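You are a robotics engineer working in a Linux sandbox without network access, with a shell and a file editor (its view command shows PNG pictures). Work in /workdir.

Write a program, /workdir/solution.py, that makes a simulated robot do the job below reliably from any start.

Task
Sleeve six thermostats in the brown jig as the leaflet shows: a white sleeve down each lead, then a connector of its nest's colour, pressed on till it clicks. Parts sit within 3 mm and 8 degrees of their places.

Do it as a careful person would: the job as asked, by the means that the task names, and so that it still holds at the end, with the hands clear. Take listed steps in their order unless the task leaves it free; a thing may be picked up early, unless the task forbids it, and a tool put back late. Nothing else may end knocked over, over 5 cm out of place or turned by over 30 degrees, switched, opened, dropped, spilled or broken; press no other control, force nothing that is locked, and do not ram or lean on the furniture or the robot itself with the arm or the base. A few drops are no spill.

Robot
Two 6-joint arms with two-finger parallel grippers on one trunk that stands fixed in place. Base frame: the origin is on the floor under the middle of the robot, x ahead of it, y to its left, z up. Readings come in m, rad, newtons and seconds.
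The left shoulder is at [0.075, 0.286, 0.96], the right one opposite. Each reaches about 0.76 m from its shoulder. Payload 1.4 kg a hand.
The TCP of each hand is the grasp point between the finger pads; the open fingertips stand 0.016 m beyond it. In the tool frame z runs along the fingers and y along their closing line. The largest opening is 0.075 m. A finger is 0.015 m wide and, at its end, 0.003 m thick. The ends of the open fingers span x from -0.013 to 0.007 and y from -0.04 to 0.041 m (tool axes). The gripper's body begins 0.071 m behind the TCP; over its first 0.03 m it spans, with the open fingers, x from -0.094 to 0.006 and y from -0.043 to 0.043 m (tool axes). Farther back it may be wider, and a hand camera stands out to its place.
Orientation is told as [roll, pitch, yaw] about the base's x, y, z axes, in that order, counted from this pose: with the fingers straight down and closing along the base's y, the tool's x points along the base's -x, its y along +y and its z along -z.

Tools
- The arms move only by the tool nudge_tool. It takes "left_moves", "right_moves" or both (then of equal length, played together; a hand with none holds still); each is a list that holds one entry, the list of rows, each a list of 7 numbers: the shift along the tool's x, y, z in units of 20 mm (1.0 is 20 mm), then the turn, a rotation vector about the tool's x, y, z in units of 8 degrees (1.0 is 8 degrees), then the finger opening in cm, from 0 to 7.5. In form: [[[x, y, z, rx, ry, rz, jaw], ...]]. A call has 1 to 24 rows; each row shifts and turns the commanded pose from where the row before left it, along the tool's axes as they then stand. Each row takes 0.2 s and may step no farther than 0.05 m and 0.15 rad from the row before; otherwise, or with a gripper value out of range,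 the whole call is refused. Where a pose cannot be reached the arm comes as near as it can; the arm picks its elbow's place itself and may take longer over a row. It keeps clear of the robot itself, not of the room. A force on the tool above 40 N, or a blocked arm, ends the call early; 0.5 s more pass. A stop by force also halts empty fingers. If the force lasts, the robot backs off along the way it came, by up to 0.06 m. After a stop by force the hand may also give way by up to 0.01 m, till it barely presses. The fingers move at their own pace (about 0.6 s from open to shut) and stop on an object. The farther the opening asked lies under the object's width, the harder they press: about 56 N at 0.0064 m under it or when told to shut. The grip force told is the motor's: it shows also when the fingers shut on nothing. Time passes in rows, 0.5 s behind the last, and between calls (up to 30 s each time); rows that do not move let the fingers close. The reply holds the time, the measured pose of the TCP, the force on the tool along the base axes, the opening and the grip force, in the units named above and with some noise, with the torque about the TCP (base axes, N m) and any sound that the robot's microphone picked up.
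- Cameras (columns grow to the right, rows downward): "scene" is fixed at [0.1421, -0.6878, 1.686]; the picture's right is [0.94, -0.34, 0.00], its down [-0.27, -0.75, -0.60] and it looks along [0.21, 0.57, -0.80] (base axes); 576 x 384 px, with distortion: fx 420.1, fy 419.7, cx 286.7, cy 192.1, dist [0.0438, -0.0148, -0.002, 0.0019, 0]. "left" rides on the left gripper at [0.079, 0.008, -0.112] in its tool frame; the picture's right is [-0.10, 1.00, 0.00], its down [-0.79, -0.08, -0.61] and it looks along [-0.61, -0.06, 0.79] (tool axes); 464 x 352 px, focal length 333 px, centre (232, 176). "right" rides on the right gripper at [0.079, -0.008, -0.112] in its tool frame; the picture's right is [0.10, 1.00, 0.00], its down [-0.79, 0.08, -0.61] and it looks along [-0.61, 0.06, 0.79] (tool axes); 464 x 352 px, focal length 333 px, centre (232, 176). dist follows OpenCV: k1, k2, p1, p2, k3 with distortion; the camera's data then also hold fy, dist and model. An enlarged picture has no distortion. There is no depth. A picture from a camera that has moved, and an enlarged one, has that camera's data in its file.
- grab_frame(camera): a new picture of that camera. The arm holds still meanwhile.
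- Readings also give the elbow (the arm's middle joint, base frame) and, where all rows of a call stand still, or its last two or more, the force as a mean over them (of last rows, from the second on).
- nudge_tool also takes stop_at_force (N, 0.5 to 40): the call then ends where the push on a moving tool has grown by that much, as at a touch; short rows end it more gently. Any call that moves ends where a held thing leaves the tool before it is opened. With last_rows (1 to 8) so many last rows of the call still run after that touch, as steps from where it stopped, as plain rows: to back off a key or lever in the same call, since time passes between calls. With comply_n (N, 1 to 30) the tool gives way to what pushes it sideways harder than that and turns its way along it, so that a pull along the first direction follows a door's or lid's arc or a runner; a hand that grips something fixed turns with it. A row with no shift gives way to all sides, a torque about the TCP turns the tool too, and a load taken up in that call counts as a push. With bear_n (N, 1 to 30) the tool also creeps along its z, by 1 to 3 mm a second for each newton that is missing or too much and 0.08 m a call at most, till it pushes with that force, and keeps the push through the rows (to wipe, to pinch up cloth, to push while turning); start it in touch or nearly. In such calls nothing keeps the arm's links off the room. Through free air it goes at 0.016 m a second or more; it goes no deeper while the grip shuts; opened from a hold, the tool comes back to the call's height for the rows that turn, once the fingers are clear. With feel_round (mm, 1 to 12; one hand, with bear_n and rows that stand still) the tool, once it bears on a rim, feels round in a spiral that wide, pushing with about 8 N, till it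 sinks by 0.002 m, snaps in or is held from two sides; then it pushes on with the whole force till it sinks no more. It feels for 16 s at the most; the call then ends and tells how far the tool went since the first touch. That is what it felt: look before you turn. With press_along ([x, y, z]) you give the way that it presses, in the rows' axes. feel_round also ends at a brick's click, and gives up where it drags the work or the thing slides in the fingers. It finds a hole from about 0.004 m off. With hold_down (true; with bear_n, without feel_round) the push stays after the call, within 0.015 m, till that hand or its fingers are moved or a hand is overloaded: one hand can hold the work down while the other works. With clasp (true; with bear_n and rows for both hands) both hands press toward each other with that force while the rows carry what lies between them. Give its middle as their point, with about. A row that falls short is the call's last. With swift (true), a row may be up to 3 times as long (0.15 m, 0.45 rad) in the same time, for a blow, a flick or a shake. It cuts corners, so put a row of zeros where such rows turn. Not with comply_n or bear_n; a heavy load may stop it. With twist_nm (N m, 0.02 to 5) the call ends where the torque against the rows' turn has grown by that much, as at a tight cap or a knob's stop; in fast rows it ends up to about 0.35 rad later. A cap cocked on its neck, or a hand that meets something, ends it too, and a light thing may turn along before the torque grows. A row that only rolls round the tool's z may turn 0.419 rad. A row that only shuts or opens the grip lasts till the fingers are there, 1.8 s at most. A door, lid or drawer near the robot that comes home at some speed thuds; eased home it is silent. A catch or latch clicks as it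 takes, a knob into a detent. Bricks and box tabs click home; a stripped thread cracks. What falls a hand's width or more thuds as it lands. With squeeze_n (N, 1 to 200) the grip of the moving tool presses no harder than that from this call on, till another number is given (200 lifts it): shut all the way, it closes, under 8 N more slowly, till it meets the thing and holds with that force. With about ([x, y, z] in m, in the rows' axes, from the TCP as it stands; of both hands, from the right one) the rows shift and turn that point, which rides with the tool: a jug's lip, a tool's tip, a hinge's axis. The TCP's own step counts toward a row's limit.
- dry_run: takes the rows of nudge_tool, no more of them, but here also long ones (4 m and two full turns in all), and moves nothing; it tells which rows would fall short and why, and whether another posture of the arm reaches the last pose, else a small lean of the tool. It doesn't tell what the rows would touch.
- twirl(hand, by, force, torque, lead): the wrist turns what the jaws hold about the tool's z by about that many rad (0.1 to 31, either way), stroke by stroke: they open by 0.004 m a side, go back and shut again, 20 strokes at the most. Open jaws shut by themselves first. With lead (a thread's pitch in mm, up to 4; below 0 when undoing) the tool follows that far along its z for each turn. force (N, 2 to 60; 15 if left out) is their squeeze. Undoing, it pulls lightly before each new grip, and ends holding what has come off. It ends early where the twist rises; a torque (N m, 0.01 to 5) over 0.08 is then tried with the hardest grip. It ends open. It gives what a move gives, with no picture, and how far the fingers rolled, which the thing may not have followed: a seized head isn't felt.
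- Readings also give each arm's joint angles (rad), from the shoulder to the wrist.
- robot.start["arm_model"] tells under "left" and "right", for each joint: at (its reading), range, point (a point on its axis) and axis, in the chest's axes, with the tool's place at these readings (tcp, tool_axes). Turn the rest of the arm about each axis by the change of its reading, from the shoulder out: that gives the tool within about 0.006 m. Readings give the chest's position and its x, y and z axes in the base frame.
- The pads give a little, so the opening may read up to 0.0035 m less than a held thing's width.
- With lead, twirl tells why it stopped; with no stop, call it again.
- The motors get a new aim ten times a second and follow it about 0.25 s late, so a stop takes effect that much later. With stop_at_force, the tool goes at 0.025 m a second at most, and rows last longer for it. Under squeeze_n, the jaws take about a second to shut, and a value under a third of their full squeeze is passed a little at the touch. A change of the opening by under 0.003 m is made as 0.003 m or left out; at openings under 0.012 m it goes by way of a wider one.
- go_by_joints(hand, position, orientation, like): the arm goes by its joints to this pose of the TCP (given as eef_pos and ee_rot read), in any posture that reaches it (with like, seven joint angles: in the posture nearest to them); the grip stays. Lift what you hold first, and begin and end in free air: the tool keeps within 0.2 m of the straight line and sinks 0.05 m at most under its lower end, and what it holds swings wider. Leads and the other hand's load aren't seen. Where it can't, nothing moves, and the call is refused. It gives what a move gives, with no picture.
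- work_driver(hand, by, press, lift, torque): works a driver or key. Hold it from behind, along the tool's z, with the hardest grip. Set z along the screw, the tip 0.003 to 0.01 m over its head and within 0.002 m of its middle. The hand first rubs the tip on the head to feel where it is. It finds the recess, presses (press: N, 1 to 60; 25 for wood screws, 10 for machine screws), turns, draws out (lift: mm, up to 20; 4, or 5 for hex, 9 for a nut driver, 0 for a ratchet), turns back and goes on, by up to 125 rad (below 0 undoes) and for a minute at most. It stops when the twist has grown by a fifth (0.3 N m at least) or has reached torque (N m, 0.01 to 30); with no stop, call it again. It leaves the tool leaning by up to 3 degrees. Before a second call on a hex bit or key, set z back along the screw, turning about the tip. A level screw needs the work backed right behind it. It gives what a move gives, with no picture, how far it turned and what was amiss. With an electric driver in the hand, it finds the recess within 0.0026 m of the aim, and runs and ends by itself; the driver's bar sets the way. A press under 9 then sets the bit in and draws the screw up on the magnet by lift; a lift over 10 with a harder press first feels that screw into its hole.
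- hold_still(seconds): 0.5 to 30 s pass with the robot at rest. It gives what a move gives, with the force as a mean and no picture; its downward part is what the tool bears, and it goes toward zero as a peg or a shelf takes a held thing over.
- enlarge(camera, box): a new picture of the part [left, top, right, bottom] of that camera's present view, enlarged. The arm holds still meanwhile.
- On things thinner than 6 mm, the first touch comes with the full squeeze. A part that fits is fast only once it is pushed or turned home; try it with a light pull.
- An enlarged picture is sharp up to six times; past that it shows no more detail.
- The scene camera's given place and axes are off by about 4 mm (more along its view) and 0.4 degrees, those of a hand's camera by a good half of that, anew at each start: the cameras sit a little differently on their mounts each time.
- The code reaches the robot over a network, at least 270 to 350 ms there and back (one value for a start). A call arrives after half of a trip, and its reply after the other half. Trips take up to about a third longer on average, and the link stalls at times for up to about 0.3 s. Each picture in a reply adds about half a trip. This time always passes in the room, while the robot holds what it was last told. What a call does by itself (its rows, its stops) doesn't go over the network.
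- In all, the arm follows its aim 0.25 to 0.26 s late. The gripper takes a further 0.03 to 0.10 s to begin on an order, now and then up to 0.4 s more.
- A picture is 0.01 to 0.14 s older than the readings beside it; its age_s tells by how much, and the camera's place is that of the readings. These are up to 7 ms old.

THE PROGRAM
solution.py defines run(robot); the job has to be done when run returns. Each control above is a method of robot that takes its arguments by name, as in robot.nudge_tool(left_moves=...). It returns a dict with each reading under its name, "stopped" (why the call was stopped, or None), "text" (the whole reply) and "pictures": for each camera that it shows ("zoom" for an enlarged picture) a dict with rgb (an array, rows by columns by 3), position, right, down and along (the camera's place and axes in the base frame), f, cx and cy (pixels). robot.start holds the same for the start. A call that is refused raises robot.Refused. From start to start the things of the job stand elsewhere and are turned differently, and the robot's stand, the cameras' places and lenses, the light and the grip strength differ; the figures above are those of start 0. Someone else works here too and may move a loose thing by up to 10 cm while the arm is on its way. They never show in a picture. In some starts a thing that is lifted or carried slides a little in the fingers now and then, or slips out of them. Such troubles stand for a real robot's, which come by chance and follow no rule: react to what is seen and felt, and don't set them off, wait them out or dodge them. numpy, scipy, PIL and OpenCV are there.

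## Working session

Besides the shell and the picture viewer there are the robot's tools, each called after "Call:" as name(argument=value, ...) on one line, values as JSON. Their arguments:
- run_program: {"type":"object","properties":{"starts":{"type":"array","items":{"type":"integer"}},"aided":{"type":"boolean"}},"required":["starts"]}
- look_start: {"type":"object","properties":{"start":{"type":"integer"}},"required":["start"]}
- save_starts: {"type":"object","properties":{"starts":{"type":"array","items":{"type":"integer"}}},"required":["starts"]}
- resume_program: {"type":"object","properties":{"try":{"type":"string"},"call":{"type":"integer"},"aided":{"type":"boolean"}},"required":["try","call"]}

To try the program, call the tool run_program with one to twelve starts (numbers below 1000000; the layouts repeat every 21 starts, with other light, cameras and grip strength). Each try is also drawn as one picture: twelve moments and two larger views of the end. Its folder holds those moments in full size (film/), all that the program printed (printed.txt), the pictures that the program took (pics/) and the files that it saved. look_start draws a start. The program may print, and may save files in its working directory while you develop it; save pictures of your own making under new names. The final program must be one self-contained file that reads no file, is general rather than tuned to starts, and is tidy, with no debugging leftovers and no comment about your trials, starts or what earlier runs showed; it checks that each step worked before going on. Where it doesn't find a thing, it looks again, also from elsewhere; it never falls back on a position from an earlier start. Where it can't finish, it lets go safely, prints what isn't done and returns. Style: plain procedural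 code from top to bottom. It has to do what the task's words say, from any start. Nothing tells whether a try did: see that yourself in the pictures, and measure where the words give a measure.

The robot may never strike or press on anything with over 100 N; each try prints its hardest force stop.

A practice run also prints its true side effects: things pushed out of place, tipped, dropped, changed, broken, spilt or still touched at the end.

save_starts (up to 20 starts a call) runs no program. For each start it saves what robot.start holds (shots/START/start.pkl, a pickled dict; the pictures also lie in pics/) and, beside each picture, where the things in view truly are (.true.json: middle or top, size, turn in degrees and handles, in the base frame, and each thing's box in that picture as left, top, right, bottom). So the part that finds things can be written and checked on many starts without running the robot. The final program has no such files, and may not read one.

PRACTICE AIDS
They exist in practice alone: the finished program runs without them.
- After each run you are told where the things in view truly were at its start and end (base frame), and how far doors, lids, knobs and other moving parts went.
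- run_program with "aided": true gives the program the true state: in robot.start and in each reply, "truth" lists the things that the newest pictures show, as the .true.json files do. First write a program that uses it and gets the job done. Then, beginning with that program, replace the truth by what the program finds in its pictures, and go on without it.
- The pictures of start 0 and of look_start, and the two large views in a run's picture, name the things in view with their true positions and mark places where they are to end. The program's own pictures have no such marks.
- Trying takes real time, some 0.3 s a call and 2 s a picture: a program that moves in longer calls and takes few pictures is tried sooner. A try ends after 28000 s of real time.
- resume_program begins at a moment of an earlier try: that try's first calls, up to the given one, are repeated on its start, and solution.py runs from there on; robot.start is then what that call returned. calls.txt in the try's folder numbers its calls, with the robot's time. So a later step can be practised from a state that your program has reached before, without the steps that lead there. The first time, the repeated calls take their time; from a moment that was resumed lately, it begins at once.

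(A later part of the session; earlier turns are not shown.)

```bash
cd /workdir; cat src/30_move.py src/65_plan.py
```

```text
# ---------------------------------------------------------------- moving

# Spread of what makes the true hand differ from its reading: joint offsets, sag of the
# joints under the arm's weight, and the shift and tilt of the arm's foot.
ERROR_SPREAD = np.r_[np.full(6, 1.5 * DEG), np.full(4, 2.0 * DEG), np.full(3, 8 * MM), np.full(2, 0.3 * DEG)]
JOINT_OFFSETS, FOOT_SHIFT = slice(0, 6), slice(10, 13)
SWING_PLAY = 0.15 * DEG
CRUISE = TABLE + 0.135
PAD_GIVE = 3.5 * MM


def error_basis(arm, p, axes):
    """Shift and turn of the hand (6 rows) for each kind of error (columns)."""
    joints = posture(arm, p, axes)[2]
    across = joints["across"]
    hinges = [(UP, arm["base"]), (across, joints["shoulder"]), (across, joints["elbow"]), (across, joints["knuckle"]),
              (joints["pivot"], joints["wrist"]), (axes[:, 2], joints["wrist"])]
    columns = [np.r_[np.cross(axis, p - at), axis] for axis, at in hinges]
    weight = joints["wrist"] + 0.05 * axes[:, 2]
    columns += [columns[i] * dot(np.cross(weight - hinges[i][1], -UP), hinges[i][0]) / lever
                for i, lever in ((1, 0.5), (2, 0.4), (3, 0.2), (4, 0.2))]
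    columns += [np.r_[e, 0, 0, 0] for e in np.eye(3)]
    columns += [np.r_[np.cross(e, p - arm["base"]), e] for e in np.eye(3)[:2]]
    return np.array(columns).T


def pose_error(arm, p, axes):
    basis = error_basis(arm, p, axes)
    return basis @ arm["errors"] + basis[:, 0] * arm["slack"]


def follow_swing(arm, p, axes):
    """The arm trails its first motor by the play of the gear."""
    swing = heading(p + axes @ arm["wrist"] - arm["base"])
    arm["slack"] = np.clip(arm["slack"] - wrap(swing - arm.get("swing", swing)), -SWING_PLAY, SWING_PLAY)
    arm["swing"] = swing


def learn_errors(arm, reading, tool, information):
    """Fit the arm's errors to all the times that its camera saw where the hand truly was; the newest counts most."""
    basis = error_basis(arm, *reading)
    error = np.r_[tool[0] - reading[0], turn_of(tool[1] @ reading[1].T)] - basis[:, 0] * arm["slack"]
    to_camera = np.eye(6)
    to_camera[:3, 3:] = np.cross(np.eye(3), tool[1] @ arm["mount"][0]).T
    doubt = np.linalg.inv(to_camera.T @ information @ to_camera + np.diag(np.repeat([400.0, 4.0], 3)))
    arm["sightings"] = arm["sightings"][-40:] + [(basis, error, doubt)]
    total, pull = np.diag(1 / ERROR_SPREAD ** 2), np.zeros(len(ERROR_SPREAD))
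    for age, (basis, error, doubt) in enumerate(reversed(arm["sightings"])):
        weight = np.linalg.inv(doubt + np.diag(np.repeat([0.5 * MM, 0.15 * DEG], 3) ** 2) * (1 + age))
        total, pull = total + basis.T @ weight @ basis, pull + basis.T @ weight @ error
    arm["errors"] = np.linalg.solve(total, pull)


def true_pose(arm, reading):
    error = pose_error(arm, *reading)
    return reading[0] + error[:3], turn(error[3:]) @ reading[1]


def reading_for(arm, p, axes):
    error = pose_error(arm, p, axes)
    error = pose_error(arm, p - error[:3], turn(-error[3:]) @ axes)
    return p - error[:3], turn(-error[3:]) @ axes


def tool_pose(arm):
    return true_pose(arm, arm["reading"])


def take_readings(reply):
    world["clock"] = reply["clock"]
    for side, arm in arms.items():
        arm["reading"] = (np.array(reply[side + "_eef_pos"]),
                          Rotation.from_euler("xyz", reply[side + "_ee_rot"]).as_matrix() @ TOOL_DOWN)
        follow_swing(arm, *arm["reading"])
        arm["opening"] = reply[side + "_opening"]
        arm["force"] = np.array(reply[side + "_contact_force"])


def play(arm, poses, rest=0, **options):
    """Send the commanded pose through these poses, told as readings. Returns the last reply."""
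    rows = []
    for p, axes in poses:
        rows.append([*local(arm["aim"], p) / 0.02, *turn_of(arm["aim"][1].T @ axes) / (8 * DEG), arm["jaw"] * 100])
        arm["aim"] = (p, axes)
    for p, axes in poses[:-2]:
        follow_swing(arm, p, axes)
    rows += [[0, 0, 0, 0, 0, 0, arm["jaw"] * 100]] * rest
    for first in range(0, len(rows), 24):
        moves = {arm["side"] + "_moves": [np.array(rows[first:first + 24], float).tolist()]}
        try:
            reply = world["robot"].nudge_tool(**moves, **options)
        except world["robot"].Refused as refusal:
            arm["aim"] = arm["reading"]
            raise Trouble("a move was refused: %s" % refusal) from None
        take_readings(reply)
        if reply["stopped"]:
            log("STOPPED", arm["side"], reply["stopped"], arm["force"]) #dbg
            arm["aim"] = arm["reading"]
            break
    if arm["load"] is not None and (arm["opening"] < arm["width"] - PAD_GIVE or "left the tool" in reply["text"]):
        arm["load"] = None
        raise Trouble("a part slipped out of the %s hand" % arm["side"])
    return reply


def straight(start, goal, pace=0.03, swing=0.12):
    spin = turn_of(goal[1] @ start[1].T)
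    count = int(max(norm(goal[0] - start[0]) / pace, norm(spin) / swing)) + 1
    return [(start[0] + t * (goal[0] - start[0]), turn(t * spin) @ start[1]) for t in np.arange(1, count + 1) / count]


def by_joints(arm, start, goal):
    shift = arm["errors"][FOOT_SHIFT]
    first, last = (posture(arm, p - shift, axes)[0] for p, axes in (start, goal))
    count = 2
    while True:
        poses = [pose_at(arm, first + t * (last - first)) for t in np.linspace(0, 1, count + 1)]
        poses = [(p + shift, axes) for p, axes in poses]
        excess = max(max(norm(b[0] - a[0]) / 0.04, norm(turn_of(b[1] @ a[1].T)) / 0.14) for a, b in zip(poses, poses[1:]))
        if excess <= 1:
            return poses[1:]
        count = int(count * excess) + 1


def stacked(poses):
    return np.array([pose[0] for pose in poses]), np.array([pose[1] for pose in poses])


def way_up(arm, pose, height):
    """Poses from this one on till all of the hand is above the height: straight up, then drawn in, leant and turned if the
    joints need that. None if the hand cannot get so high."""
    p, axes = pose
    out, least = unit(flat(p - arm["base"])), min(0.06, joint_room(arm, p, axes) - 0.001)
    for twists in ([0], [-30, -15, -7, 7, 15, 30]):
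        choices = np.array(combinations(np.arange(0, 0.21, 0.02), np.arange(-30, 41, 10) * DEG, np.array(twists) * DEG))
        pulls, leans, twists = choices[:, np.argsort((1, 0.1, 0.1) @ abs(choices), kind="stable")]
        turned = turn(np.outer(leans, np.cross(out, UP))) @ turn(np.outer(twists, UP)) @ axes
        points = p - np.outer(pulls, out)
        points[:, 2] += np.maximum(height - lowest_point(arm, points, turned), 0)
        good = np.flatnonzero(joint_room(arm, points, turned) > least)
        if len(good):
            upright = straight(pose, (flat(p) + points[good[0], 2] * UP, axes), 0.02)
            poses = [pose] + upright[:np.cumprod(joint_room(arm, *stacked(upright)) > least).sum()]
            return poses + straight(poses[-1], (points[good[0]], turned[good[0]]), 0.02)
    return None


def way_is_free(arm, poses, tight):
    """The way must keep its distance, less of it if tight; it may be about as close to things as its two ends are."""
    p, axes = stacked(poses)
    p, axes = np.vstack([p, (p[1:] + p[:-1]) / 2]), np.vstack([axes, axes[1:]])
    ends = [0, len(poses) - 1]
    room = joint_room(arm, p, axes)
    if room.min() < min(0.02, room[ends].min() - (0.03 if tight else 0.001)):
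        return False
    wanted, slack = ((1 * MM, 3 * MM), 4 * MM) if tight else ((6 * MM, 10 * MM), 1 * MM)
    return all(gaps.min() > min(least, gaps[ends].min() - slack) for gaps, least in zip(clearance(arm, p, axes, arm["jaw"]), wanted))


def find_way(arm, goal, tight=False):
    """The legs of a free way, each a list of poses; None if there is no such way."""
    start = tool_pose(arm)
    if norm(goal[0] - start[0]) < 0.07 and norm(turn_of(goal[1] @ start[1].T)) < 0.5:
        if way_is_free(arm, [start] + straight(start, goal, 0.01), False):
            return [straight(start, goal)]
    swings = [posture(arm, *pose)[0][0] for pose in (start, goal)]
    tucked = [[], [pose_at(arm, [np.mean(swings), 0.1, 1.5, 1.0, 0, 0])],
              [pose_at(arm, [swing, -0.4, 1.8, 1.0, 0, 0]) for swing in swings]]
    for between in tucked:
        for height in (CRUISE, CRUISE + 0.04, CRUISE + 0.1):
            up, down = way_up(arm, start, height), way_up(arm, goal, height)
            if up is None or down is None:
                continue
            stops = [up[-1]] + between + [down[-1]]
            middle = sum((by_joints(arm, a, b) for a, b in zip(stops, stops[1:])), [])
            if lowest_point(arm, *stacked(middle)).min() > CRUISE - 0.012 and way_is_free(arm, up + middle + down[::-1], tight):
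                return [up[1:] + middle] + [down[-2::-1]] * int(norm(down[-1][0] - goal[0]) > 5 * MM)
    return None


def follow(arm, poses, within):
    """Go through poses and come to rest near the last one."""
    for _ in range(4):
        arm["aim"] = arm["reading"]
        readings = [arm["aim"]]
        for pose in poses:
            readings += straight(readings[-1], reading_for(arm, *pose), 0.048, 0.148)
        if play(arm, readings[1:-1] + straight(readings[-2], readings[-1], 0.008, 0.05), 1)["stopped"]:
            raise Trouble("the %s arm was stopped on its way" % arm["side"])
        here, poses = tool_pose(arm), poses[-1:]
        if norm(poses[0][0] - here[0]) < within and norm(turn_of(poses[0][1] @ here[1].T)) < 2 * DEG:
            return
    log("off goal", arm["side"], (poses[0][0] - here[0]) / MM, turn_of(poses[0][1] @ here[1].T) / DEG) #dbg
    if norm(poses[0][0] - here[0]) > 2 * within:
        raise Trouble("the %s arm did not get to its goal" % arm["side"])


def travel(arm, p, axes):
    """Take the hand to a pose through free air, over the top of the things on the bench."""
    other = other_arm(arm)
    may_yield = not arm["parking"] and other["load"] is None
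    for swing in [None] + [swing for swing in PARKING_SWINGS if may_yield and swing > other["parked"]]:
        if swing:
            park(other, swing)
        last_try = not may_yield or other["parked"] >= PARKING_SWINGS[-1]
        if arms_gap(arm, p, axes, arm["jaw"], other, tool_pose(other))[0] > (0.012 if last_try else 0.025):
            legs = find_way(arm, (p, axes)) or (last_try or other["parked"]) and find_way(arm, (p, axes), True)
            if legs:
                arm.update(parked=0, hemmed_in=0)
                for leg in legs:
                    follow(arm, leg, 4 * MM if len(legs) > 1 else 10 * MM)
                return
    arm["hemmed_in"] += 1
    here = tool_pose(arm)
    if arm["hemmed_in"] > 1 and lowest_point(arm, *here)[0] < CRUISE - 0.01:
        # A hand that time after time finds no way out goes up as it came down, however close that is.
        follow(arm, (way_up(arm, here, CRUISE) or [here, (here[0] + 0.03 * UP, here[1])])[1:], 10 * MM)
    raise Trouble("no free way for the %s arm" % arm["side"])


def park(arm, swing=PARKING_SWINGS[0]):
    """Fold the arm up to its own side, out of the way of the other one and of the scene camera."""
    if arm["parked"] == swing:
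        return
    arm["parking"] = True
    try:
        travel(arm, *parked_pose(arm, swing))
    finally:
        arm["parking"] = False
    arm["parked"] = swing


def step(arm, shift=np.zeros(3), spin=np.zeros(3), about=None, pace=0.01, rest=0, **options):
    """Shift the commanded pose, and turn it about a point."""
    p, axes = arm["aim"]
    lever = np.zeros(3) if about is None else tool_pose(arm)[0] - about
    goal = (p + shift + turn(spin) @ lever - lever, turn(spin) @ axes)
    return play(arm, straight(arm["aim"], goal, pace), rest, **options)


def set_jaw(arm, opening, **options):
    arm["jaw"] = opening
    return play(arm, [], 1, **options)


# ---------------------------------------------------------------- choosing poses

# Where a hand's camera sits in the tool's frame, and how far from the tool's z its picture begins.
CAMERA_PLACE, PICTURE_RIM = np.array([0.079, 0, -0.112]), 10 * DEG
WATCHING_JAW = 0.05
# How much wider than a part the fingers may open for it, with the cost of that, by whether the part stands.
SLACKS = {True: ((20 * MM, 0), (14 * MM, 1)), False: ((11 * MM, 0), (5 * MM, 0.7))}


def pitch_of(axes):
    return np.arctan2(-axes[..., 2, 0], -axes[..., 2, 2])


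def strain(arm, p, axes):
    """What it costs to work near the joints' stops; infinite out of reach."""
    room = joint_room(arm, p, axes)
    return np.where(room > 0.06, 3 * np.maximum(0.35 - room, 0), np.inf)


def blocked(eyes, spots, balls):
    """For each camera place (rows) and spot (columns), whether one of some balls comes between them."""
    spots = np.reshape(spots, (-1, 1, 3))
    ways, offsets = np.reshape(eyes, (-1, 1, 1, 3)) - spots, balls[:, :3] - spots
    nearest = np.clip(dot(offsets, ways) / dot(ways, ways), 0, 1)[..., None] * ways
    return (norm(offsets - nearest) - balls[:, 3]).min(-1) < 0.5 * MM


def hidden(eyes, spots, spare):
    """The same for the things on the bench."""
    spots = np.reshape(spots, (-1, 1, 3))
    ways = np.reshape(eyes, (-1, 1, 1, 3)) - spots
    return room_gap(spots + np.linspace(0, 1, 50)[4:, None] ** 2 * ways, spare).min(-1) < 1.5 * MM


def out_of_sight(eyes, part):
    return hidden(eyes, middle_of(part) + 1.5 * MM * UP, [part])[:, 0]


def balls_of(arm, pose, opening):
    middles, radii = arm_balls(arm, pose[0][None], pose[1][None])
    fingers = finger_balls(opening)
    return np.vstack([np.c_[middles[0], radii], np.c_[placed(pose, fingers[:, :3]), fingers[:, 3]]])


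def viewpoints(arm, target, elevations, distances, sideways=(0,)):
    """Tool poses that have the target in the free half of the camera's picture, with the ways they look."""
    yaw, elevation, distance, aside = combinations(np.arange(0, 360, 15) * DEG, np.array(elevations) * DEG, distances, sideways)
    axes = tool_axes(yaw, 66 * DEG - elevation)
    sight = dot(axes @ arm["mount"][1], unit(np.array([0, -0.25, 1]) + np.outer(aside, (1, 0, 0)))[:, None])
    p = target - distance[:, None] * sight - axes @ arm["mount"][0]
    first = posture(arm, *tool_pose(arm))[0]
    cost = strain(arm, p, axes) + 0.25 * norm(posture(arm, p, axes)[0] - first) + abs(aside)
    return p, axes, sight, distance, cost


def likeness(sights, others):
    """How nearly each line of sight repeats one of some others: 0 from 35 degrees apart on, 1 if it is the same."""
    return sum(ramp(sights @ other, np.cos(35 * DEG), 1) for other in others)


def view_for(arm, target, spare=(), unlike=(), margin=0.015, elevation=70 * DEG):
    """A pose above all things from which the camera sees a place well, with its cost; None if there is none."""
    p, axes, sight, distance, cost = viewpoints(arm, target, (30, 40, 50, 60, 70), (0.24, 0.28, 0.33, 0.39, 0.46, 0.55), (0, 0.3, -0.3))
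    cost = cost + 6 * distance + 4 * abs(np.sin(elevation) + sight[:, 2]) + 3.6 * likeness(sight, unlike)
    cost[lowest_point(arm, p, axes) < CRUISE - 0.025 + margin] = np.inf
< truncated lines 313-398 >
... is known by its colour; the others are known by a pale streak."""
    return part["kind"] == "connector" or part["kind"] == "thermostat" and stands(part)


def support_under(points):
    """Height of what things at these places lie on."""
    height = TABLE
    for frame, low, high in world["supports"]:
        inside = local(frame, points)[..., :2]
        height = np.where(np.all((inside > low[:2]) & (inside < high[:2]), -1), frame[0][2], height)
    return height


def floor_under(points):
    """The same for places that may be low beside the jig or the holder."""
    height = support_under(points)
    return np.where(height < points[..., 2] + 3 * MM, height, TABLE)


def tip_depth(axes, opening):
    """How far the lowest corner of the fingertips is under the TCP."""
    ends = axes[..., 2, :] @ (np.array([(-6, 0, 16), (7, 0, 16)]) * MM).T
    return abs(axes[..., 2, 1]) * (opening / 2 + 3 * MM) - ends.min(-1)


def grasps(part, exact):
    """Tool poses in which the fingers lie round a part, what speaks against each, and how wide the part is for them.

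    exact asks for those in which the part can be fitted; the others only do to move it about.
    """
    foot, axis, kind = part["frame"][0], part["frame"][1][:, 2], part["kind"]
    if stands(part):
        heights = dict(thermostat=(35, 47, 60, 75, 86), sleeve=(38, 46, 54), connector=(17,))[kind]
        height, yaw, pitch = combinations(np.array(heights) * MM, np.arange(0, 360, 10) * DEG, np.arange(-20, 86, 7.5) * DEG)
        axes = turn(np.cross(UP, axis)) @ tool_axes(yaw, pitch)
        p, width = foot + height[:, None] * axis, np.full(len(height), WIDTHS[kind])
        cost = 25 * (height - height.min()) + 1.5 * abs(pitch - 22 * DEG)
    else:
        any_how, across = kind == "connector" and not exact, unit(np.cross(UP, axis))
        places = dict(thermostat=(35, 23, 45, 55, 72), sleeve=(33, 27, 21), connector=(15.5, 12) + (6, 19) * any_how)[kind]
        # Fingers that come down off centre roll a connector away from a wall.
        place, way, pitch, lean, aside = combinations(np.array(places) * MM, (0, np.pi), np.arange(-45, 61, 7.5) * DEG,
                                                      np.array((0, 12, -12) + (24, -24) * (not exact)) * DEG,
                                                      np.array((0,) + (2, -2, 4.5, -4.5) * any_how) * MM)
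        cost = 100 * abs(place - place[0]) * (kind != "thermostat") + abs(pitch + 15 * DEG) + 20 * lean ** 2 + 700 * abs(aside)
        spot, width = foot + np.outer(place, axis) + np.outer(aside, across), np.full(len(cost), WIDTHS[kind])
        axes = turn(lean[:, None] * unit(flat(axis))) @ tool_axes(heading(axis) + way, pitch)
        if any_how:
            aside, way, pitch = combinations(np.arange(-4, 5, 2) * MM, (np.pi / 2, -np.pi / 2), np.arange(-30, 41, 10) * DEG)
            spot = np.vstack([spot, foot + CONNECTOR_LENGTH / 2 * axis + np.outer(aside, across)])
            axes = np.vstack([axes, tool_axes(heading(axis) + way, pitch)])
            cost, width = np.r_[cost, 2.5 + 200 * abs(aside) + abs(pitch)], np.r_[width, np.full(len(aside), CONNECTOR_LENGTH)]
        p = spot - 13 * MM * axes[..., 2]
        floor = floor_under(spot) + 0.5 * MM + tip_depth(axes, width + 5 * MM)
        higher = np.maximum(floor - p[:, 2], -2 * MM / abs(axes[:, 2, 2]))
        # Leaning fingers rise along themselves, so that the part stays midway between them.
        upward = unit(UP - axes[:, 2, 1:2] * axes[:, :, 1])
        p = p + upward * (higher / upward[:, 2])[:, None]
        cost = cost + np.where(higher < 6 * MM, 400 * np.maximum(higher - 1.5 * MM, 0), np.inf)
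        if kind == "thermostat":
            fingers = finger_balls(WIDTHS[kind] + 5 * MM)
            tips = p[:, None] + fingers[:, :3] @ axes.transpose(0, 2, 1)
            cost[np.min([rod_gap(tips, *case) - fingers[:, 3] for case in rods_of(part)[1:]], (0, 2)) < 0] = np.inf
        if near_a_step(middle_of(part)):
            cost = cost + 2.5 * out_of_sight(p + 5 * MM * UP + axes @ CAMERA_PLACE, part)
    cost = cost + sum(2.5 * ramp(np.sum(axes * tried, (1, 2)), 2.7, 3) for tried in part.get("tried", []))
    if exact:
        eye = p + axes @ CAMERA_PLACE - foot
        elevation = np.arcsin(unit(eye) @ axis)
        # The camera has to see a thermostat's case, and the lead under a sleeve or a connector.
        lowest = -eye - 21 * MM * (kind != "thermostat") * axis
        to_rim = np.arctan2(-dot(lowest, axes[..., 0]), dot(lowest, axes[..., 2])) - PICTURE_RIM
        if kind == "thermostat":
            cost = cost + 1.5 * ramp(-elevation, -34 * DEG, -24 * DEG)
            cost[(to_rim < 5 * DEG) | (elevation < 24 * DEG) | (not stands(part))] = np.inf
        else:
            cost = cost + 1.5 * ramp(-to_rim, -4 * DEG, 0)
            cost[(to_rim < 0.5 * DEG) | (elevation > 58 * DEG) | (dot(foot - p, axes[..., 0]) < 0)] = np.inf
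    return p, axes, cost, width


def crowding(arm, p, axes, opening, spare, lifts):
    """What it costs to have the hand near things in this pose and above it; infinite if it is too near."""
    lifts = np.array(lifts) * MM
    near, far = clearance(arm, p + lifts[:, None] * UP, np.array([axes] * len(lifts)), opening, spare, alone=True)
    if near.min() < 1.2 * MM or far.min() < 4 * MM:
        return np.inf
    return 0.25 * max(5 - near[1:].min() / MM, 0) + 0.12 * max(15 - far.min() / MM, 0)


def goal_strain(arm, grips, goals, rise):
    """What it costs to bring a part down to each goal (columns) with each grip (rows)."""
    p, axes = tool_for(goals, (grips[0][:, None], grips[1][:, None]))
    return goals[2] + strain(arm, p, axes) + strain(arm, p + rise * UP, axes)


def free_grasps(arm, part, p, axes, cost, width):
    """The numbers of the cheapest grasps that have room for the hand, a few hundred at most."""
    order, free = np.argsort(cost)[:np.isfinite(cost).sum()], []
    for first in range(0, len(order), 200):
        for size in np.unique(width) if len(free) < 150 else []:
            some = order[first:first + 200][width[order[first:first + 200]] == size]
            if len(some):
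                near, far = clearance(arm, p[some] + 2 * MM * UP, axes[some], size + SLACKS[stands(part)][-1][0], [part], True)
                free += list(some[(near > 1.2 * MM) & (far > 4 * MM)])
    return np.array(free, int)


def choose_move(part, goals, rise, exact=True, sides=SIDES, judge=None):
    """The best way to bring a part to one of the goals (origins, axes, costs), coming down to it by rise.

    judge(arm, pose, number) may add a cost for coming in to a goal in a pose. Returns the arm, the pose and the opening
    with which it takes the part, how it then has it, and the goal; or None.
    """
    held, options = part.get("held"), []
    if held:
        grips, width = (part["grip"][0][None], part["grip"][1][None]), [arms[held]["width"]]
    else:
        p, axes, cost, width = grasps(part, exact)
        grips = grip_of((p, axes), part)
    for side in [held] if held else sides:
        start, some = np.zeros(1), np.zeros(1, int)
        if not held:
            start = cost + strain(arms[side], p, axes) + strain(arms[side], p + 0.025 * UP, axes)
            if len(goals[2]) < 10:
                start[np.isinf(goal_strain(arms[side], grips, goals, rise).min(1))] = np.inf
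            some = free_grasps(arms[side], part, p, axes, start, width)
        if len(some):
            total = start[some, None] + goal_strain(arms[side], (grips[0][some], grips[1][some]), goals, rise)
            options += [(total[i, j], side, some[i], j) for i, j in np.argwhere(np.isfinite(total))]
    best, takes, misses, checks = (np.inf, None), {}, {}, 0
    for total, side, i, j in sorted(options):
        if total >= best[0] or checks > (250 if best[0] < total + 3 else 1200):
            break
        if misses.get((side, i), 0) > (400 if held else 15):
            continue
        arm, grip = dict(arms[side], load=None), (grips[0][i], grips[1][i])
        if (side, i) not in takes:
            checks += 1
            takes[side, i] = (0, 0) if held else min(
                (crowding(arm, p[i], axes[i], width[i] + slack, [part], (2, 6, 25, 55, 90)) + extra, width[i] + slack)
                for slack, extra in SLACKS[stands(part)])
        total += takes[side, i][0]
        if total < best[0]:
            checks += 1
            there = tool_for((goals[0][j], goals[1][j]), grip)
            total += crowding(arm, *there, max(width[i] + 0.009, 0.016), [part], (2, 6, 30, 60, 90))
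            over = (there[0] + (rise - 2 * MM) * UP, there[1])
            total += judge(arms[side], over, j) if judge and total < best[0] else 0
            misses[side, i] = misses.get((side, i), 0) + 1
            if total < best[0]:
                best = (total, dict(arm=arms[side], grip=grip, opening=takes[side, i][1], width=width[i], cost=total, goal=j,
                                    frame=(goals[0][j], goals[1][j]), over=over, pose=None if held else (p[i], axes[i])))
    return best[1]


def nest_frame(nest):
    """Where a thermostat is to sit: its screw toward the end of the jig that the leaflet shows it facing."""
    return placed(world["jig"], (0, NEST_Y[nest], NEST_FLOOR - JIG_TOP)), world["jig"][1] @ yawed(-90 * DEG)


def lead_tip(nest):
    return nest_frame(nest)[0] + LEAD_TOP * UP


def fitted_frame(kind, nest):
    foot, axes = nest_frame(nest)
    return foot + dict(thermostat=0, sleeve=SLEEVE_FOOT, connector=LEAD_TOP - CONNECTOR_DEPTH)[kind] * UP, axes


def fitting_goals(part, nests, costs=None):
    """The frames in which a part may be let go at these nests, as choose_move takes them; how high it has to come in over
    them; and the nest of each."""
    kind = part["kind"]
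    nest, yaw = combinations(nests, [0] if kind == "thermostat" else np.arange(0, 360, 7.5) * DEG)
    feet = np.array([fitted_frame(kind, i)[0] for i in nest])
    if kind == "sleeve":
        feet[:, 2] += 3 * MM if "hole" in part else 50 * MM
    rise = 15 * MM + (0 if kind == "thermostat" else lead_tip(0)[2] - feet[0, 2])
    return (feet, nest_frame(0)[1] @ yawed(yaw), np.zeros(len(nest)) if costs is None else costs[nest]), rise, nest


def plan_fitting(part, nests, costs, failures=(), sides=SIDES):
    """The best way to bring a part to one of these nests so that it can be fitted and watched; None if there is none.

    failures holds the moves that did not work before.
    """
    goals, rise, nest_of = fitting_goals(part, nests, costs)
    judged = []

    def like(arm, pose, nest, move, angle):
        return move["arm"] is arm and move["nest"] == nest and norm(turn_of(pose[1] @ move["over"][1].T)) < angle

    def judge(arm, pose, number):
        nest = nest_of[number]
        known = [move["cost"] for move in judged if like(arm, pose, nest, move, 16 * DEG)]
        if not known:
            known = [next(watch_poses(arm, part, nest, pose), [10])[0] if len(judged) < 40 else 10]
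            judged.append(dict(arm=arm, nest=nest, over=pose, cost=known[0]))
        again = sum((move["nest"] == nest) + like(arm, pose, nest, move, 25 * DEG) for move in failures)
        pressing = pressing_cost(arm, (pose[0] - rise * UP, pose[1]), nest) if part["kind"] == "connector" else 0
        return max(known[0] - 3, 0) + own_sight_cost(arm, part, nest, pose) + pressing + again

    move = choose_move(part, goals, rise, True, sides, judge)
    return move and dict(move, nest=nest_of[move["goal"]])


def when_jig_is_full(function, *arguments):
    """What a function gives if all thermostats stand in the jig with their sleeves and connectors."""
    parts = world["parts"]
    world["parts"] = loose("connector") + [dict(kind=kind, frame=fitted_frame(kind, nest), nest=nest)
                                           for nest in range(6) for kind in ("thermostat", "sleeve")]
    try:
        return function(*arguments)
    finally:
        world["parts"] = parts


def onward_cost(part, frames, nests):
    """For level frames on the bench, about what it would cost to fit the part from there."""
    example = dict(part, frame=(frames[0][0], frames[1][0]), tried=[])
    fallen = part["kind"] == "thermostat" and not stands(example)
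    p, axes, cost, _ = grasps(example, not fallen)
    if fallen:
        # It can be stood up by a hand that leans toward its case.
        some = np.flatnonzero((axes[:, :, 2] @ example["frame"][1][:, 2] < -0.55) & (cost < 2))
    else:
        some = np.flatnonzero(cost < (np.inf if stands(example) else 1.2))[::11 if stands(example) else 1]
    grips, cost = grip_of((p[some], axes[some]), example), cost[some]
    p, axes = tool_for(frames, (grips[0][:, None], grips[1][:, None]))
    goals, rise, _ = fitting_goals(part, nests)
    best, each = np.full(len(frames[0]), 12.0), np.arange(len(frames[0]))
    for arm in arms.values():
        total = (cost + (5 if fallen else goal_strain(arm, grips, goals, rise).min(1)))[:, None] + strain(arm, p, axes)
        i = total.argmin(0)
        far = clearance(dict(arm, load=None), p[i, each], axes[i, each], 0.02, [part], True)[1]
        best = np.minimum(best, total[i, each] + 6 * ramp(-far, -0.03, 0))
    return best


def bench_goals(part, nests):
    """Free places to which a part may be moved, with what it would cost to fit it from there.

    A fallen thermostat is stood up, or else laid so that it can be.
    """
    kind, fallen = part["kind"], not stands(dict(frame=part["origin"] if part.get("held") else part["frame"]))
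    xs = np.r_[np.arange(-0.22, -0.06, 0.035), 0.07, 0.105]
    spots = placed(world["jig"], grid(xs, np.arange(-0.16, 0.3, 0.045), TABLE - JIG_TOP)).reshape(-1, 3)
    others = np.array([middle_of(other) for other in world["parts"] if other is not part and not other.get("held")] + [UP])
    room = np.minimum(norm(flat(spots[:, None] - others)).min(1) - 15 * MM,
                      np.min([box_gap(spots + height * UP, *box) for box in world["boxes"] for height in (0.01, 0.06)], 0))
    ways = dict(thermostat=[np.eye(3)] + [FALLEN] * fallen, sleeve=[LYING if fallen else np.eye(3)], connector=[LYING])[kind]
    goals = []
    for way in ways:
        lying = way[2, 2] < 0.5
        needed = 50 * MM if kind == "sleeve" or way is FALLEN else 30 * MM
        i, yaw = combinations(np.flatnonzero(room > needed), np.arange(0, 360, 30) * DEG)
        axes, middle = yawed(yaw) @ way, 0.4 * LEAD_TOP * UP if way is FALLEN else MIDDLES[kind]
        feet = spots[i] + lying * ((LYING_HEIGHTS[kind] + 3 * MM) * UP - axes @ middle)
        if len(i):
            arguments = (part, (feet, axes), nests)
            onward = when_jig_is_full(onward_cost, *arguments) if kind == "connector" else onward_cost(*arguments)
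            goals.append((feet, axes, 1.5 * onward + 30 * np.maximum(0.06 - room[i], 0) + norm(spots[i] - middle_of(part))))
    if not goals:
        raise Trouble("there is no free place on the bench")
    return tuple(map(np.concatenate, zip(*goals)))
```

```bash
cd /workdir; sed -n 60,160p src/65_plan.py; cat src/70_handle.py
```

```text
    return sum(ramp(sights @ other, np.cos(35 * DEG), 1) for other in others)


def view_for(arm, target, spare=(), unlike=(), margin=0.015, elevation=70 * DEG):
    """A pose above all things from which the camera sees a place well, with its cost; None if there is none."""
    p, axes, sight, distance, cost = viewpoints(arm, target, (30, 40, 50, 60, 70), (0.24, 0.28, 0.33, 0.39, 0.46, 0.55), (0, 0.3, -0.3))
    cost = cost + 6 * distance + 4 * abs(np.sin(elevation) + sight[:, 2]) + 3.6 * likeness(sight, unlike)
    cost[lowest_point(arm, p, axes) < CRUISE - 0.025 + margin] = np.inf
    some = np.argsort(cost)[:min(200, np.isfinite(cost).sum())]
    if len(some):
        some = some[np.minimum(*clearance(arm, p[some], axes[some], 0.075, alone=True)) > margin]
    if not len(some):
        return None
    spots = target + np.array([(0, 0, 0), (9, 9, 0), (9, -9, 0), (-9, 9, 0), (-9, -9, 0)]) * MM
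    ends = [end for part in spare if part and part["kind"] == "connector" for end in placed(part["frame"], np.outer((0, 0, 24), MM * UP))]
    spots, eyes = np.vstack([spots] + ends), target - distance[some, None] * sight[some]
    total = cost[some] + 0.6 * hidden(eyes, spots, spare).sum(1) + 0.6 * in_line(eyes, target, spare)
    best = some[total.argmin()]
    return total.min(), (p[best], axes[best])


def watch_poses(arm, part, nest, pose, unlike=()):
    """Poses, each with its cost, from which the other hand sees this one fit a part from this pose on; the best first."""
    kind = part["kind"]
    watcher, target = other_arm(arm), work_spots(kind, nest).mean(0)
    drop, elevation, elevations = dict(thermostat=(0.015, 42, (30, 40, 50, 60)), sleeve=(0.09, 28, (5, 12, 20, 30, 40, 50)),
                                       connector=(0.05, 14, (5, 12, 20, 30, 40)))[kind]
    p, axes, sight, distance, cost = viewpoints(watcher, target, elevations, (0.2, 0.25, 0.3, 0.36, 0.43, 0.51, 0.6), (0, 0.35, -0.35))
    cost = cost + 3 * distance + 4 * abs(sight[:, 2] + np.sin(elevation * DEG)) + 3 * likeness(sight, unlike)
    some = np.flatnonzero(np.isfinite(cost))
    cost[some] += watching_cost(target - distance[some, None] * sight[some], arm, part, nest, pose)
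    order = np.argsort(cost)[:np.isfinite(cost).sum()]
    for first in range(0, len(order), 100):
        some = order[first:first + 100]
        gaps = [arms_gap(watcher, p[some], axes[some], WATCHING_JAW, arm, (pose[0] + rise * UP, pose[1])) - 0.012
                for rise in (-drop, 0, 0.06)]
        gaps += clearance(watcher, p[some], axes[some], WATCHING_JAW, alone=True)
        for i in some[np.min(gaps, 0) > 0.015]:
            yield cost[i], (p[i], axes[i])


def in_line(eyes, tip, spare):
    """For each camera place, whether another upright part stands so nearly in line with a lead that it could be taken for it."""
    offsets = np.array([flat(part["frame"][0] - tip) for part in world["parts"]
                        if stands(part) and not part.get("held") and not any(part is other for other in spare)]).reshape(-1, 3)
    return (abs(unit(np.cross(UP, tip - np.reshape(eyes, (-1, 3)))) @ offsets[norm(offsets) < 0.12].T) < 10 * MM).any(1)


def work_spots(kind, nest):
    """What a camera has to see while a part is fitted."""
    if kind == "thermostat":
        return placed(nest_frame(nest), block((-10, 10), (-5, 5), (20,)))
    return lead_tip(nest) + np.outer((10, -5, -25), MM * UP)


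def before_the_paper(eyes, nest):
    """For each camera place, how much of a sleeve that comes down over a nest has the white leaflet behind it (0 to 1)."""
    spots = lead_tip(nest) + np.array([0, 12, 28])[:, None, None] * MM * UP
    beyond = spots + unit(spots - np.reshape(eyes, (-1, 1, 1, 3))) * np.arange(0.02, 0.7, 0.02)[:, None]
    return ((box_gap(beyond, *world["screens"][-1]) < 5 * MM) & (beyond[..., 2] > TABLE - 0.02)).any(2).mean(1)


def own_sight_cost(arm, part, nest, pose):
    """How ill the holding hand's own camera sees the lead."""
    if part["kind"] == "thermostat":
        return 0
    eye, spots, spare = camera_pose(arm, pose)[0], work_spots(part["kind"], nest), [part] + in_nest(nest)
    return (4 * hidden(eye, spots, spare).any() + 3 * in_line(eye, spots[0], spare)[0]
            + 3 * (part["kind"] == "sleeve") * before_the_paper(eye, nest)[0])


def watching_cost(eyes, arm, part, nest, pose):
    """How ill cameras at these places tell what the holding hand's own camera cannot; infinite if they do not see the work."""
    kind, eyes = part["kind"], np.reshape(eyes, (-1, 3))
    spots, spare = work_spots(kind, nest), [part] + in_nest(nest)
    own, hand = camera_pose(arm, pose)[0], balls_of(arm, pose, WIDTHS[kind])
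    apart = abs(np.cross(unit(flat(spots[0] - eyes)), unit(flat(spots[0] - own)))[:, 2])
    blind, cost = (hidden(eyes, spots, spare) | blocked(eyes, spots, hand)).any(1) | (apart < 0.45), 5 * (1 - apart)
    if kind != "thermostat":
        blind |= in_line(eyes, spots[0], spare)
    if kind == "sleeve":
        cost += 3 * before_the_paper(eyes, nest)
    if kind == "connector":
        rim = lead_tip(nest) + 14 * MM * UP + np.outer((-1, 1), CONNECTOR_RADIUS * unit(flat(pose[1][:, 2])))
        blind |= blocked(eyes + 25 * MM * UP, rim, hand).any(1)
    return np.where(blind, np.inf, cost)


def stands(part):
    return part["frame"][1][2, 2] > 0.7


def shows_colour(part):
    """Whether a part is known by its colour; the others are known by a pale streak."""
    return part["kind"] == "connector" or part["kind"] == "thermostat" and stands(part)


def support_under(points):
    """Height of what things at these places lie on."""
    height = TABLE
    for frame, low, high in world["supports"]:


# ---------------------------------------------------------------- handling

LIGHT_GRIP = 3.3 * MM
RODS = dict(thermostat=[((0, 0, 9), (0, 0, 93), 2.5), ((-11, 4.5, 4.5), (11, 4.5, 4.5), 4.5), ((-11, -4.5, 4.5), (11, -4.5, 4.5), 4.5)],
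            sleeve=[((0, 0, 2), (0, 0, 64), 2.5)],
            connector=[((0, 0, 3.5), (0, 0, 16), 4.5), ((0, 0, 16), (0, 0, 24), 2.2)])


def rods_of(part):
    return [(*placed(part["frame"], np.array([a, b]) * MM), radius * MM) for a, b, radius in RODS[part["kind"]]]


def grip_of(tool, part):
    """A part's frame as the tool has it. A round part is taken to have its x on the side to which the fingers point."""
    inverse = np.swapaxes(tool[1], -1, -2)
    axes = inverse @ part["frame"][1]
    if part["kind"] != "thermostat":
        y = unit(np.cross(axes[..., 2], (1e-3, 0, 1)))
        axes = np.stack([np.cross(y, axes[..., 2]), y, axes[..., 2]], -1)
    return dot((part["frame"][0] - tool[0])[..., None, :], inverse), axes


def tool_for(frame, grip):
    axes = frame[1] @ np.swapaxes(grip[1], -1, -2)
    return frame[0] - dot(axes, grip[0][..., None, :]), axes


def carried(tool, grip):
    return placed(tool, grip[0]), tool[1] @ grip[1]


def note_grip(arm, part, grip):
    part["held"], part["grip"] = arm["side"], grip
    arm["load"] = np.array([(*point, radius) for a, b, radius in rods_of(dict(part, frame=grip))
                            for point in np.linspace(a, b, int(norm(b - a) / (4 * MM)) + 2)])


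def settle(arm, p, axes, within=0.5 * MM, about=None, tries=6):
    """Bring the hand exactly to a nearby pose, against the friction of the joints."""
    about = p if about is None else about
    for _ in range(tries):
        here = tool_pose(arm)
        spin = turn_of(axes @ here[1].T)
        point = placed(here, local((p, axes), about))
        if norm(about - point) < within and norm(spin) < 0.7 * DEG:
            return True
        gain = 0.9 if norm(about - point) > 3 * MM else 0.6
        if step(arm, gain * (about - point), gain * spin * (norm(spin) > 0.5 * DEG), point, rest=1)["stopped"]:
            raise Trouble("the %s hand met something" % arm["side"])
    return False


def lower(arm, point, goal, drop, pace=1.5 * MM):
    """Lower the hand by drop, keeping a point of it over the goal. Tells whether it came to bear on something.

    A soft posture shows that by lagging behind its command, a stiff one by the force.
    """
    first, lag, forces = placed(tool_pose(arm), point)[2], np.inf, [max(arm["force"][2], 2)]
    for _ in range(int(drop / pace) + 8):
        here = placed(tool_pose(arm), point)
        if first - here[2] > drop - 0.4 * MM:
            return False
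        down = min(pace, max(drop - first + here[2], 1 * MM))
        if step(arm, 0.5 * flat(goal - here) - down * UP, rest=1)["stopped"]:
            return True
        behind = arm["reading"][0][2] - arm["aim"][0][2]
        log("   lower", (placed(tool_pose(arm), point) - goal) / MM, behind / MM, arm["force"]) #dbg
        if behind > max(lag, 0.5 * MM) + 3 * MM or arm["force"][2] > max(np.median(forces), 2) + 7:
            return True
        lag = min(lag, behind)
        forces.append(arm["force"][2])
    return True


def ease_off(arm):
    """Take most of the push out of a hand that bears on something."""
    step(arm, arm["reading"][0] - arm["aim"][0], rest=1)


def wiggle(arm, about, radius, twist):
    """Stir the commanded pose round in a spiral that opens and closes again."""
    p, axes = arm["aim"]
    lever = tool_pose(arm)[0] - about
    poses = []
    for i in range(1, 23):
        size = min(i / 8, 1, (22 - i) / 6)
        spin = yawed(size * twist * np.sin(i * 0.6))
        poses.append((p + size * radius * yawed(i * 0.95)[:, 0] + spin @ lever - lever, spin @ axes))
    return play(arm, poses, 1)


def in_own_view(arm, point):
    return in_picture(camera_of(arm), project(camera_of(arm), point), 25)


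def line_up(arm, part, grip, above):
    """Look at a part from just before the grasp and bring the fingers exactly round it."""
    kind, along = part["kind"], 0 if stands(part) else 2
    for _ in range(3):
        before, quality = part["frame"], 0
        if shows_colour(part) and in_own_view(arm, middle_of(part)):
            view = look_closely(arm, middle_of(part), 0.075)
            frame, quality, margin = fit_either_way([unhidden(view, part)], part, across_sight(view, part), 5 * MM)
            if frame[1][:, along] @ before[1][:, along] < 0 and (margin < 0.03 or quality < 0.8) or frame[1][2, 2] < -0.7:
                frame = reversed_frame(dict(part, frame=frame))
            if kind == "thermostat" and frame[0][2] < before[0][2]:
                # The fingers must not come down on the case, so it is taken to be nearer rather than lower.
                sight = middle_of(part) - view["pose"][0]
                frame = (frame[0] + sight * (before[0][2] - frame[0][2]) / sight[2], frame[1])
        if quality < 0.55 and kind != "connector":
            spot, axis = placed(before, local(before, tool_for(before, grip)[0])[2] * UP), before[1][:, 2]
            view = look_closely(arm, spot, 0.07)
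            radius = SLEEVE_RADIUS if kind == "sleeve" else LEAD_RADIUS
            toward_camera = axis if not stands(part) and grip[1][0, 2] > 0 else -axis
            _, aside, quality = find_rod(view, spot + 20 * MM * toward_camera, spot, radius, 7 * MM, 2 * MM)
            frame = (before[0] + aside * across_view(view, spot, -toward_camera), before[1])
        log("  line up", world.get("shots"), (frame[0] - before[0]) / MM if quality else "", quality) #dbg
        if quality < 0.5 and kind == "connector" and out_of_sight(camera_of(arm)["pose"][0], part).any():
            frame = before
        elif quality < 0.5:
            raise Trouble("the %s is not between the fingers" % kind)
        part["frame"] = frame
        if frame[1][:, along] @ before[1][:, along] < np.cos(20 * DEG):
            raise Trouble("the %s lies otherwise than was thought" % kind)
        p, axes = tool_for(frame, grip)
        off = norm(flat(p - tool_pose(arm)[0]))
        settle(arm, p + above * UP, axes, (0.5 if "hole" in part else 0.8) * MM, tries=5 if "hole" in part else 3)
        if off < 3.5 * MM:
            return


def grasp(part, move):
    """Close a hand on a part as planned."""
    arm, grip, (p, axes) = move["arm"], move["grip"], move["pose"]
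    part.update(frame=carried((p, axes), grip), tried=part.get("tried", []) + [axes], examined=None)
    arm["jaw"] = move["opening"]
    to_floor = p[2] - floor_under(p + 13 * MM * axes[:, 2]) - tip_depth(axes, move["opening"])
    travel(arm, p + (0 if stands(part) else 14 * MM) * UP, axes)
    line_up(arm, part, grip, 0 if stands(part) else 5 * MM)
    if not stands(part):
        p, axes = tool_for(part["frame"], grip)
        if lower(arm, np.zeros(3), p, tool_pose(arm)[0][2] - p[2] + (5 * MM if to_floor < 2 * MM else 0)):
            # What the fingertips have touched tells how far along the line of sight the part truly is.
            sight = unit(middle_of(part) - camera_of(arm)["pose"][0])
            higher = tool_pose(arm)[0][2] + 0.5 * MM - p[2] + to_floor
            shift = flat(sight) * higher * sight[2] / (0.25 + sight[2] ** 2) + higher * UP
            log("  touch", shift / MM) #dbg
            if higher > 6 * MM:
                raise Trouble("the fingers came down on top of the %s" % part["kind"])
            part["frame"] = (part["frame"][0] + shift, part["frame"][1])
            ease_off(arm)
            settle(arm, p + shift + 0.3 * MM * UP, axes, 1 * MM, tries=2)
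    # A hard grip could jam a sleeve in its hole, so it is drawn out with a light one.
    for opening in (move["width"] + 4 * MM, LIGHT_GRIP) if "hole" in part else (0,):
        set_jaw(arm, opening)
    log("shut", part["kind"], arm["opening"] / MM) #dbg
    if not max(move["width"] - PAD_GIVE, arm["jaw"] + 0.4 * MM) < arm["opening"] < move["width"] + 1.5 * MM:
        set_jaw(arm, move["opening"])
        raise Trouble("the fingers did not close on the %s" % part["kind"])
    tool = tool_pose(arm)
    between = placed(part["frame"], local(part["frame"], tool[0])[2] * UP if move["width"] < CONNECTOR_LENGTH else 13 * MM * UP)
    part["frame"] = (part["frame"][0] - local(tool, between)[1] * tool[1][:, 1], part["frame"][1])
    arm["width"], part["origin"] = move["width"], part["frame"]
    note_grip(arm, part, grip_of(tool, part))


def lift(arm, part):
    """Lift a grasped part a little, and see that it has come along and how it sits in the fingers."""
    step(arm, 0.025 * UP, pace=0.004, rest=1)
    if arm["jaw"]:
        log("  light", arm["opening"] / MM, arm["force"], (carried(tool_pose(arm), part["grip"])[0] - part["frame"][0]) / MM) #dbg
        set_jaw(arm, 0)
        log("  firm", arm["opening"] / MM) #dbg
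    lifted = dict(part, frame=carried(tool_pose(arm), part["grip"]))
    if shows_colour(part) and in_own_view(arm, middle_of(lifted)):
        view = unhidden(look_closely(arm, middle_of(lifted), 0.09), part)
        frame, quality = fit_part([view], lifted, across_sight(view, lifted))
        log("  held", view["n"], (frame[0] - lifted["frame"][0]) / MM, quality) #dbg
        if quality > (0.6 if norm(frame[0] - lifted["frame"][0]) < 3 * MM else 0.7):
            part["frame"] = frame
            note_grip(arm, part, grip_of(tool_pose(arm), part))
        elif part["kind"] == "thermostat" and fit_part([view], part, across_sight(view, part), 5 * MM)[1] > 0.65:
            step(arm, -0.022 * UP, pace=0.004, rest=1)
            let_go(arm, part, part["frame"])
            raise Trouble("the thermostat did not come along")


def let_go(arm, part, frame):
    """Open the fingers as wide as the things round them allow, and rise."""
    part.update(held=None, frame=frame, examined=None, detail=0, stuck=0)
    part.pop("hole", None)
    arm["load"] = None
    p, axes = tool_pose(arm)
    rising = (p + np.outer((3, 15, 35, 60), MM * UP), np.array([axes] * 4))
    set_jaw(arm, max(arm["width"] + np.array([8, 14, 22, 32]) * MM,
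                     key=lambda opening: np.minimum(clearance(arm, *rising, opening)[0], 0.012).min() - 0.02 * opening))
    up = way_up(arm, tool_pose(arm), CRUISE)
    if up and way_is_free(arm, up, True):
        follow(arm, up[1:], 10 * MM)


def set_down(arm, part, frame):
    """Put a held part on the bench in this frame."""
    p, axes = tool_for(frame, part["grip"])
    travel(arm, p + 12 * MM * UP, axes)
    settle(arm, p + 6 * MM * UP, axes, 1.2 * MM, tries=3)
    if lower(arm, part["grip"][0], frame[0], 15 * MM, 2 * MM):
        ease_off(arm)
    let_go(arm, part, frame)
```

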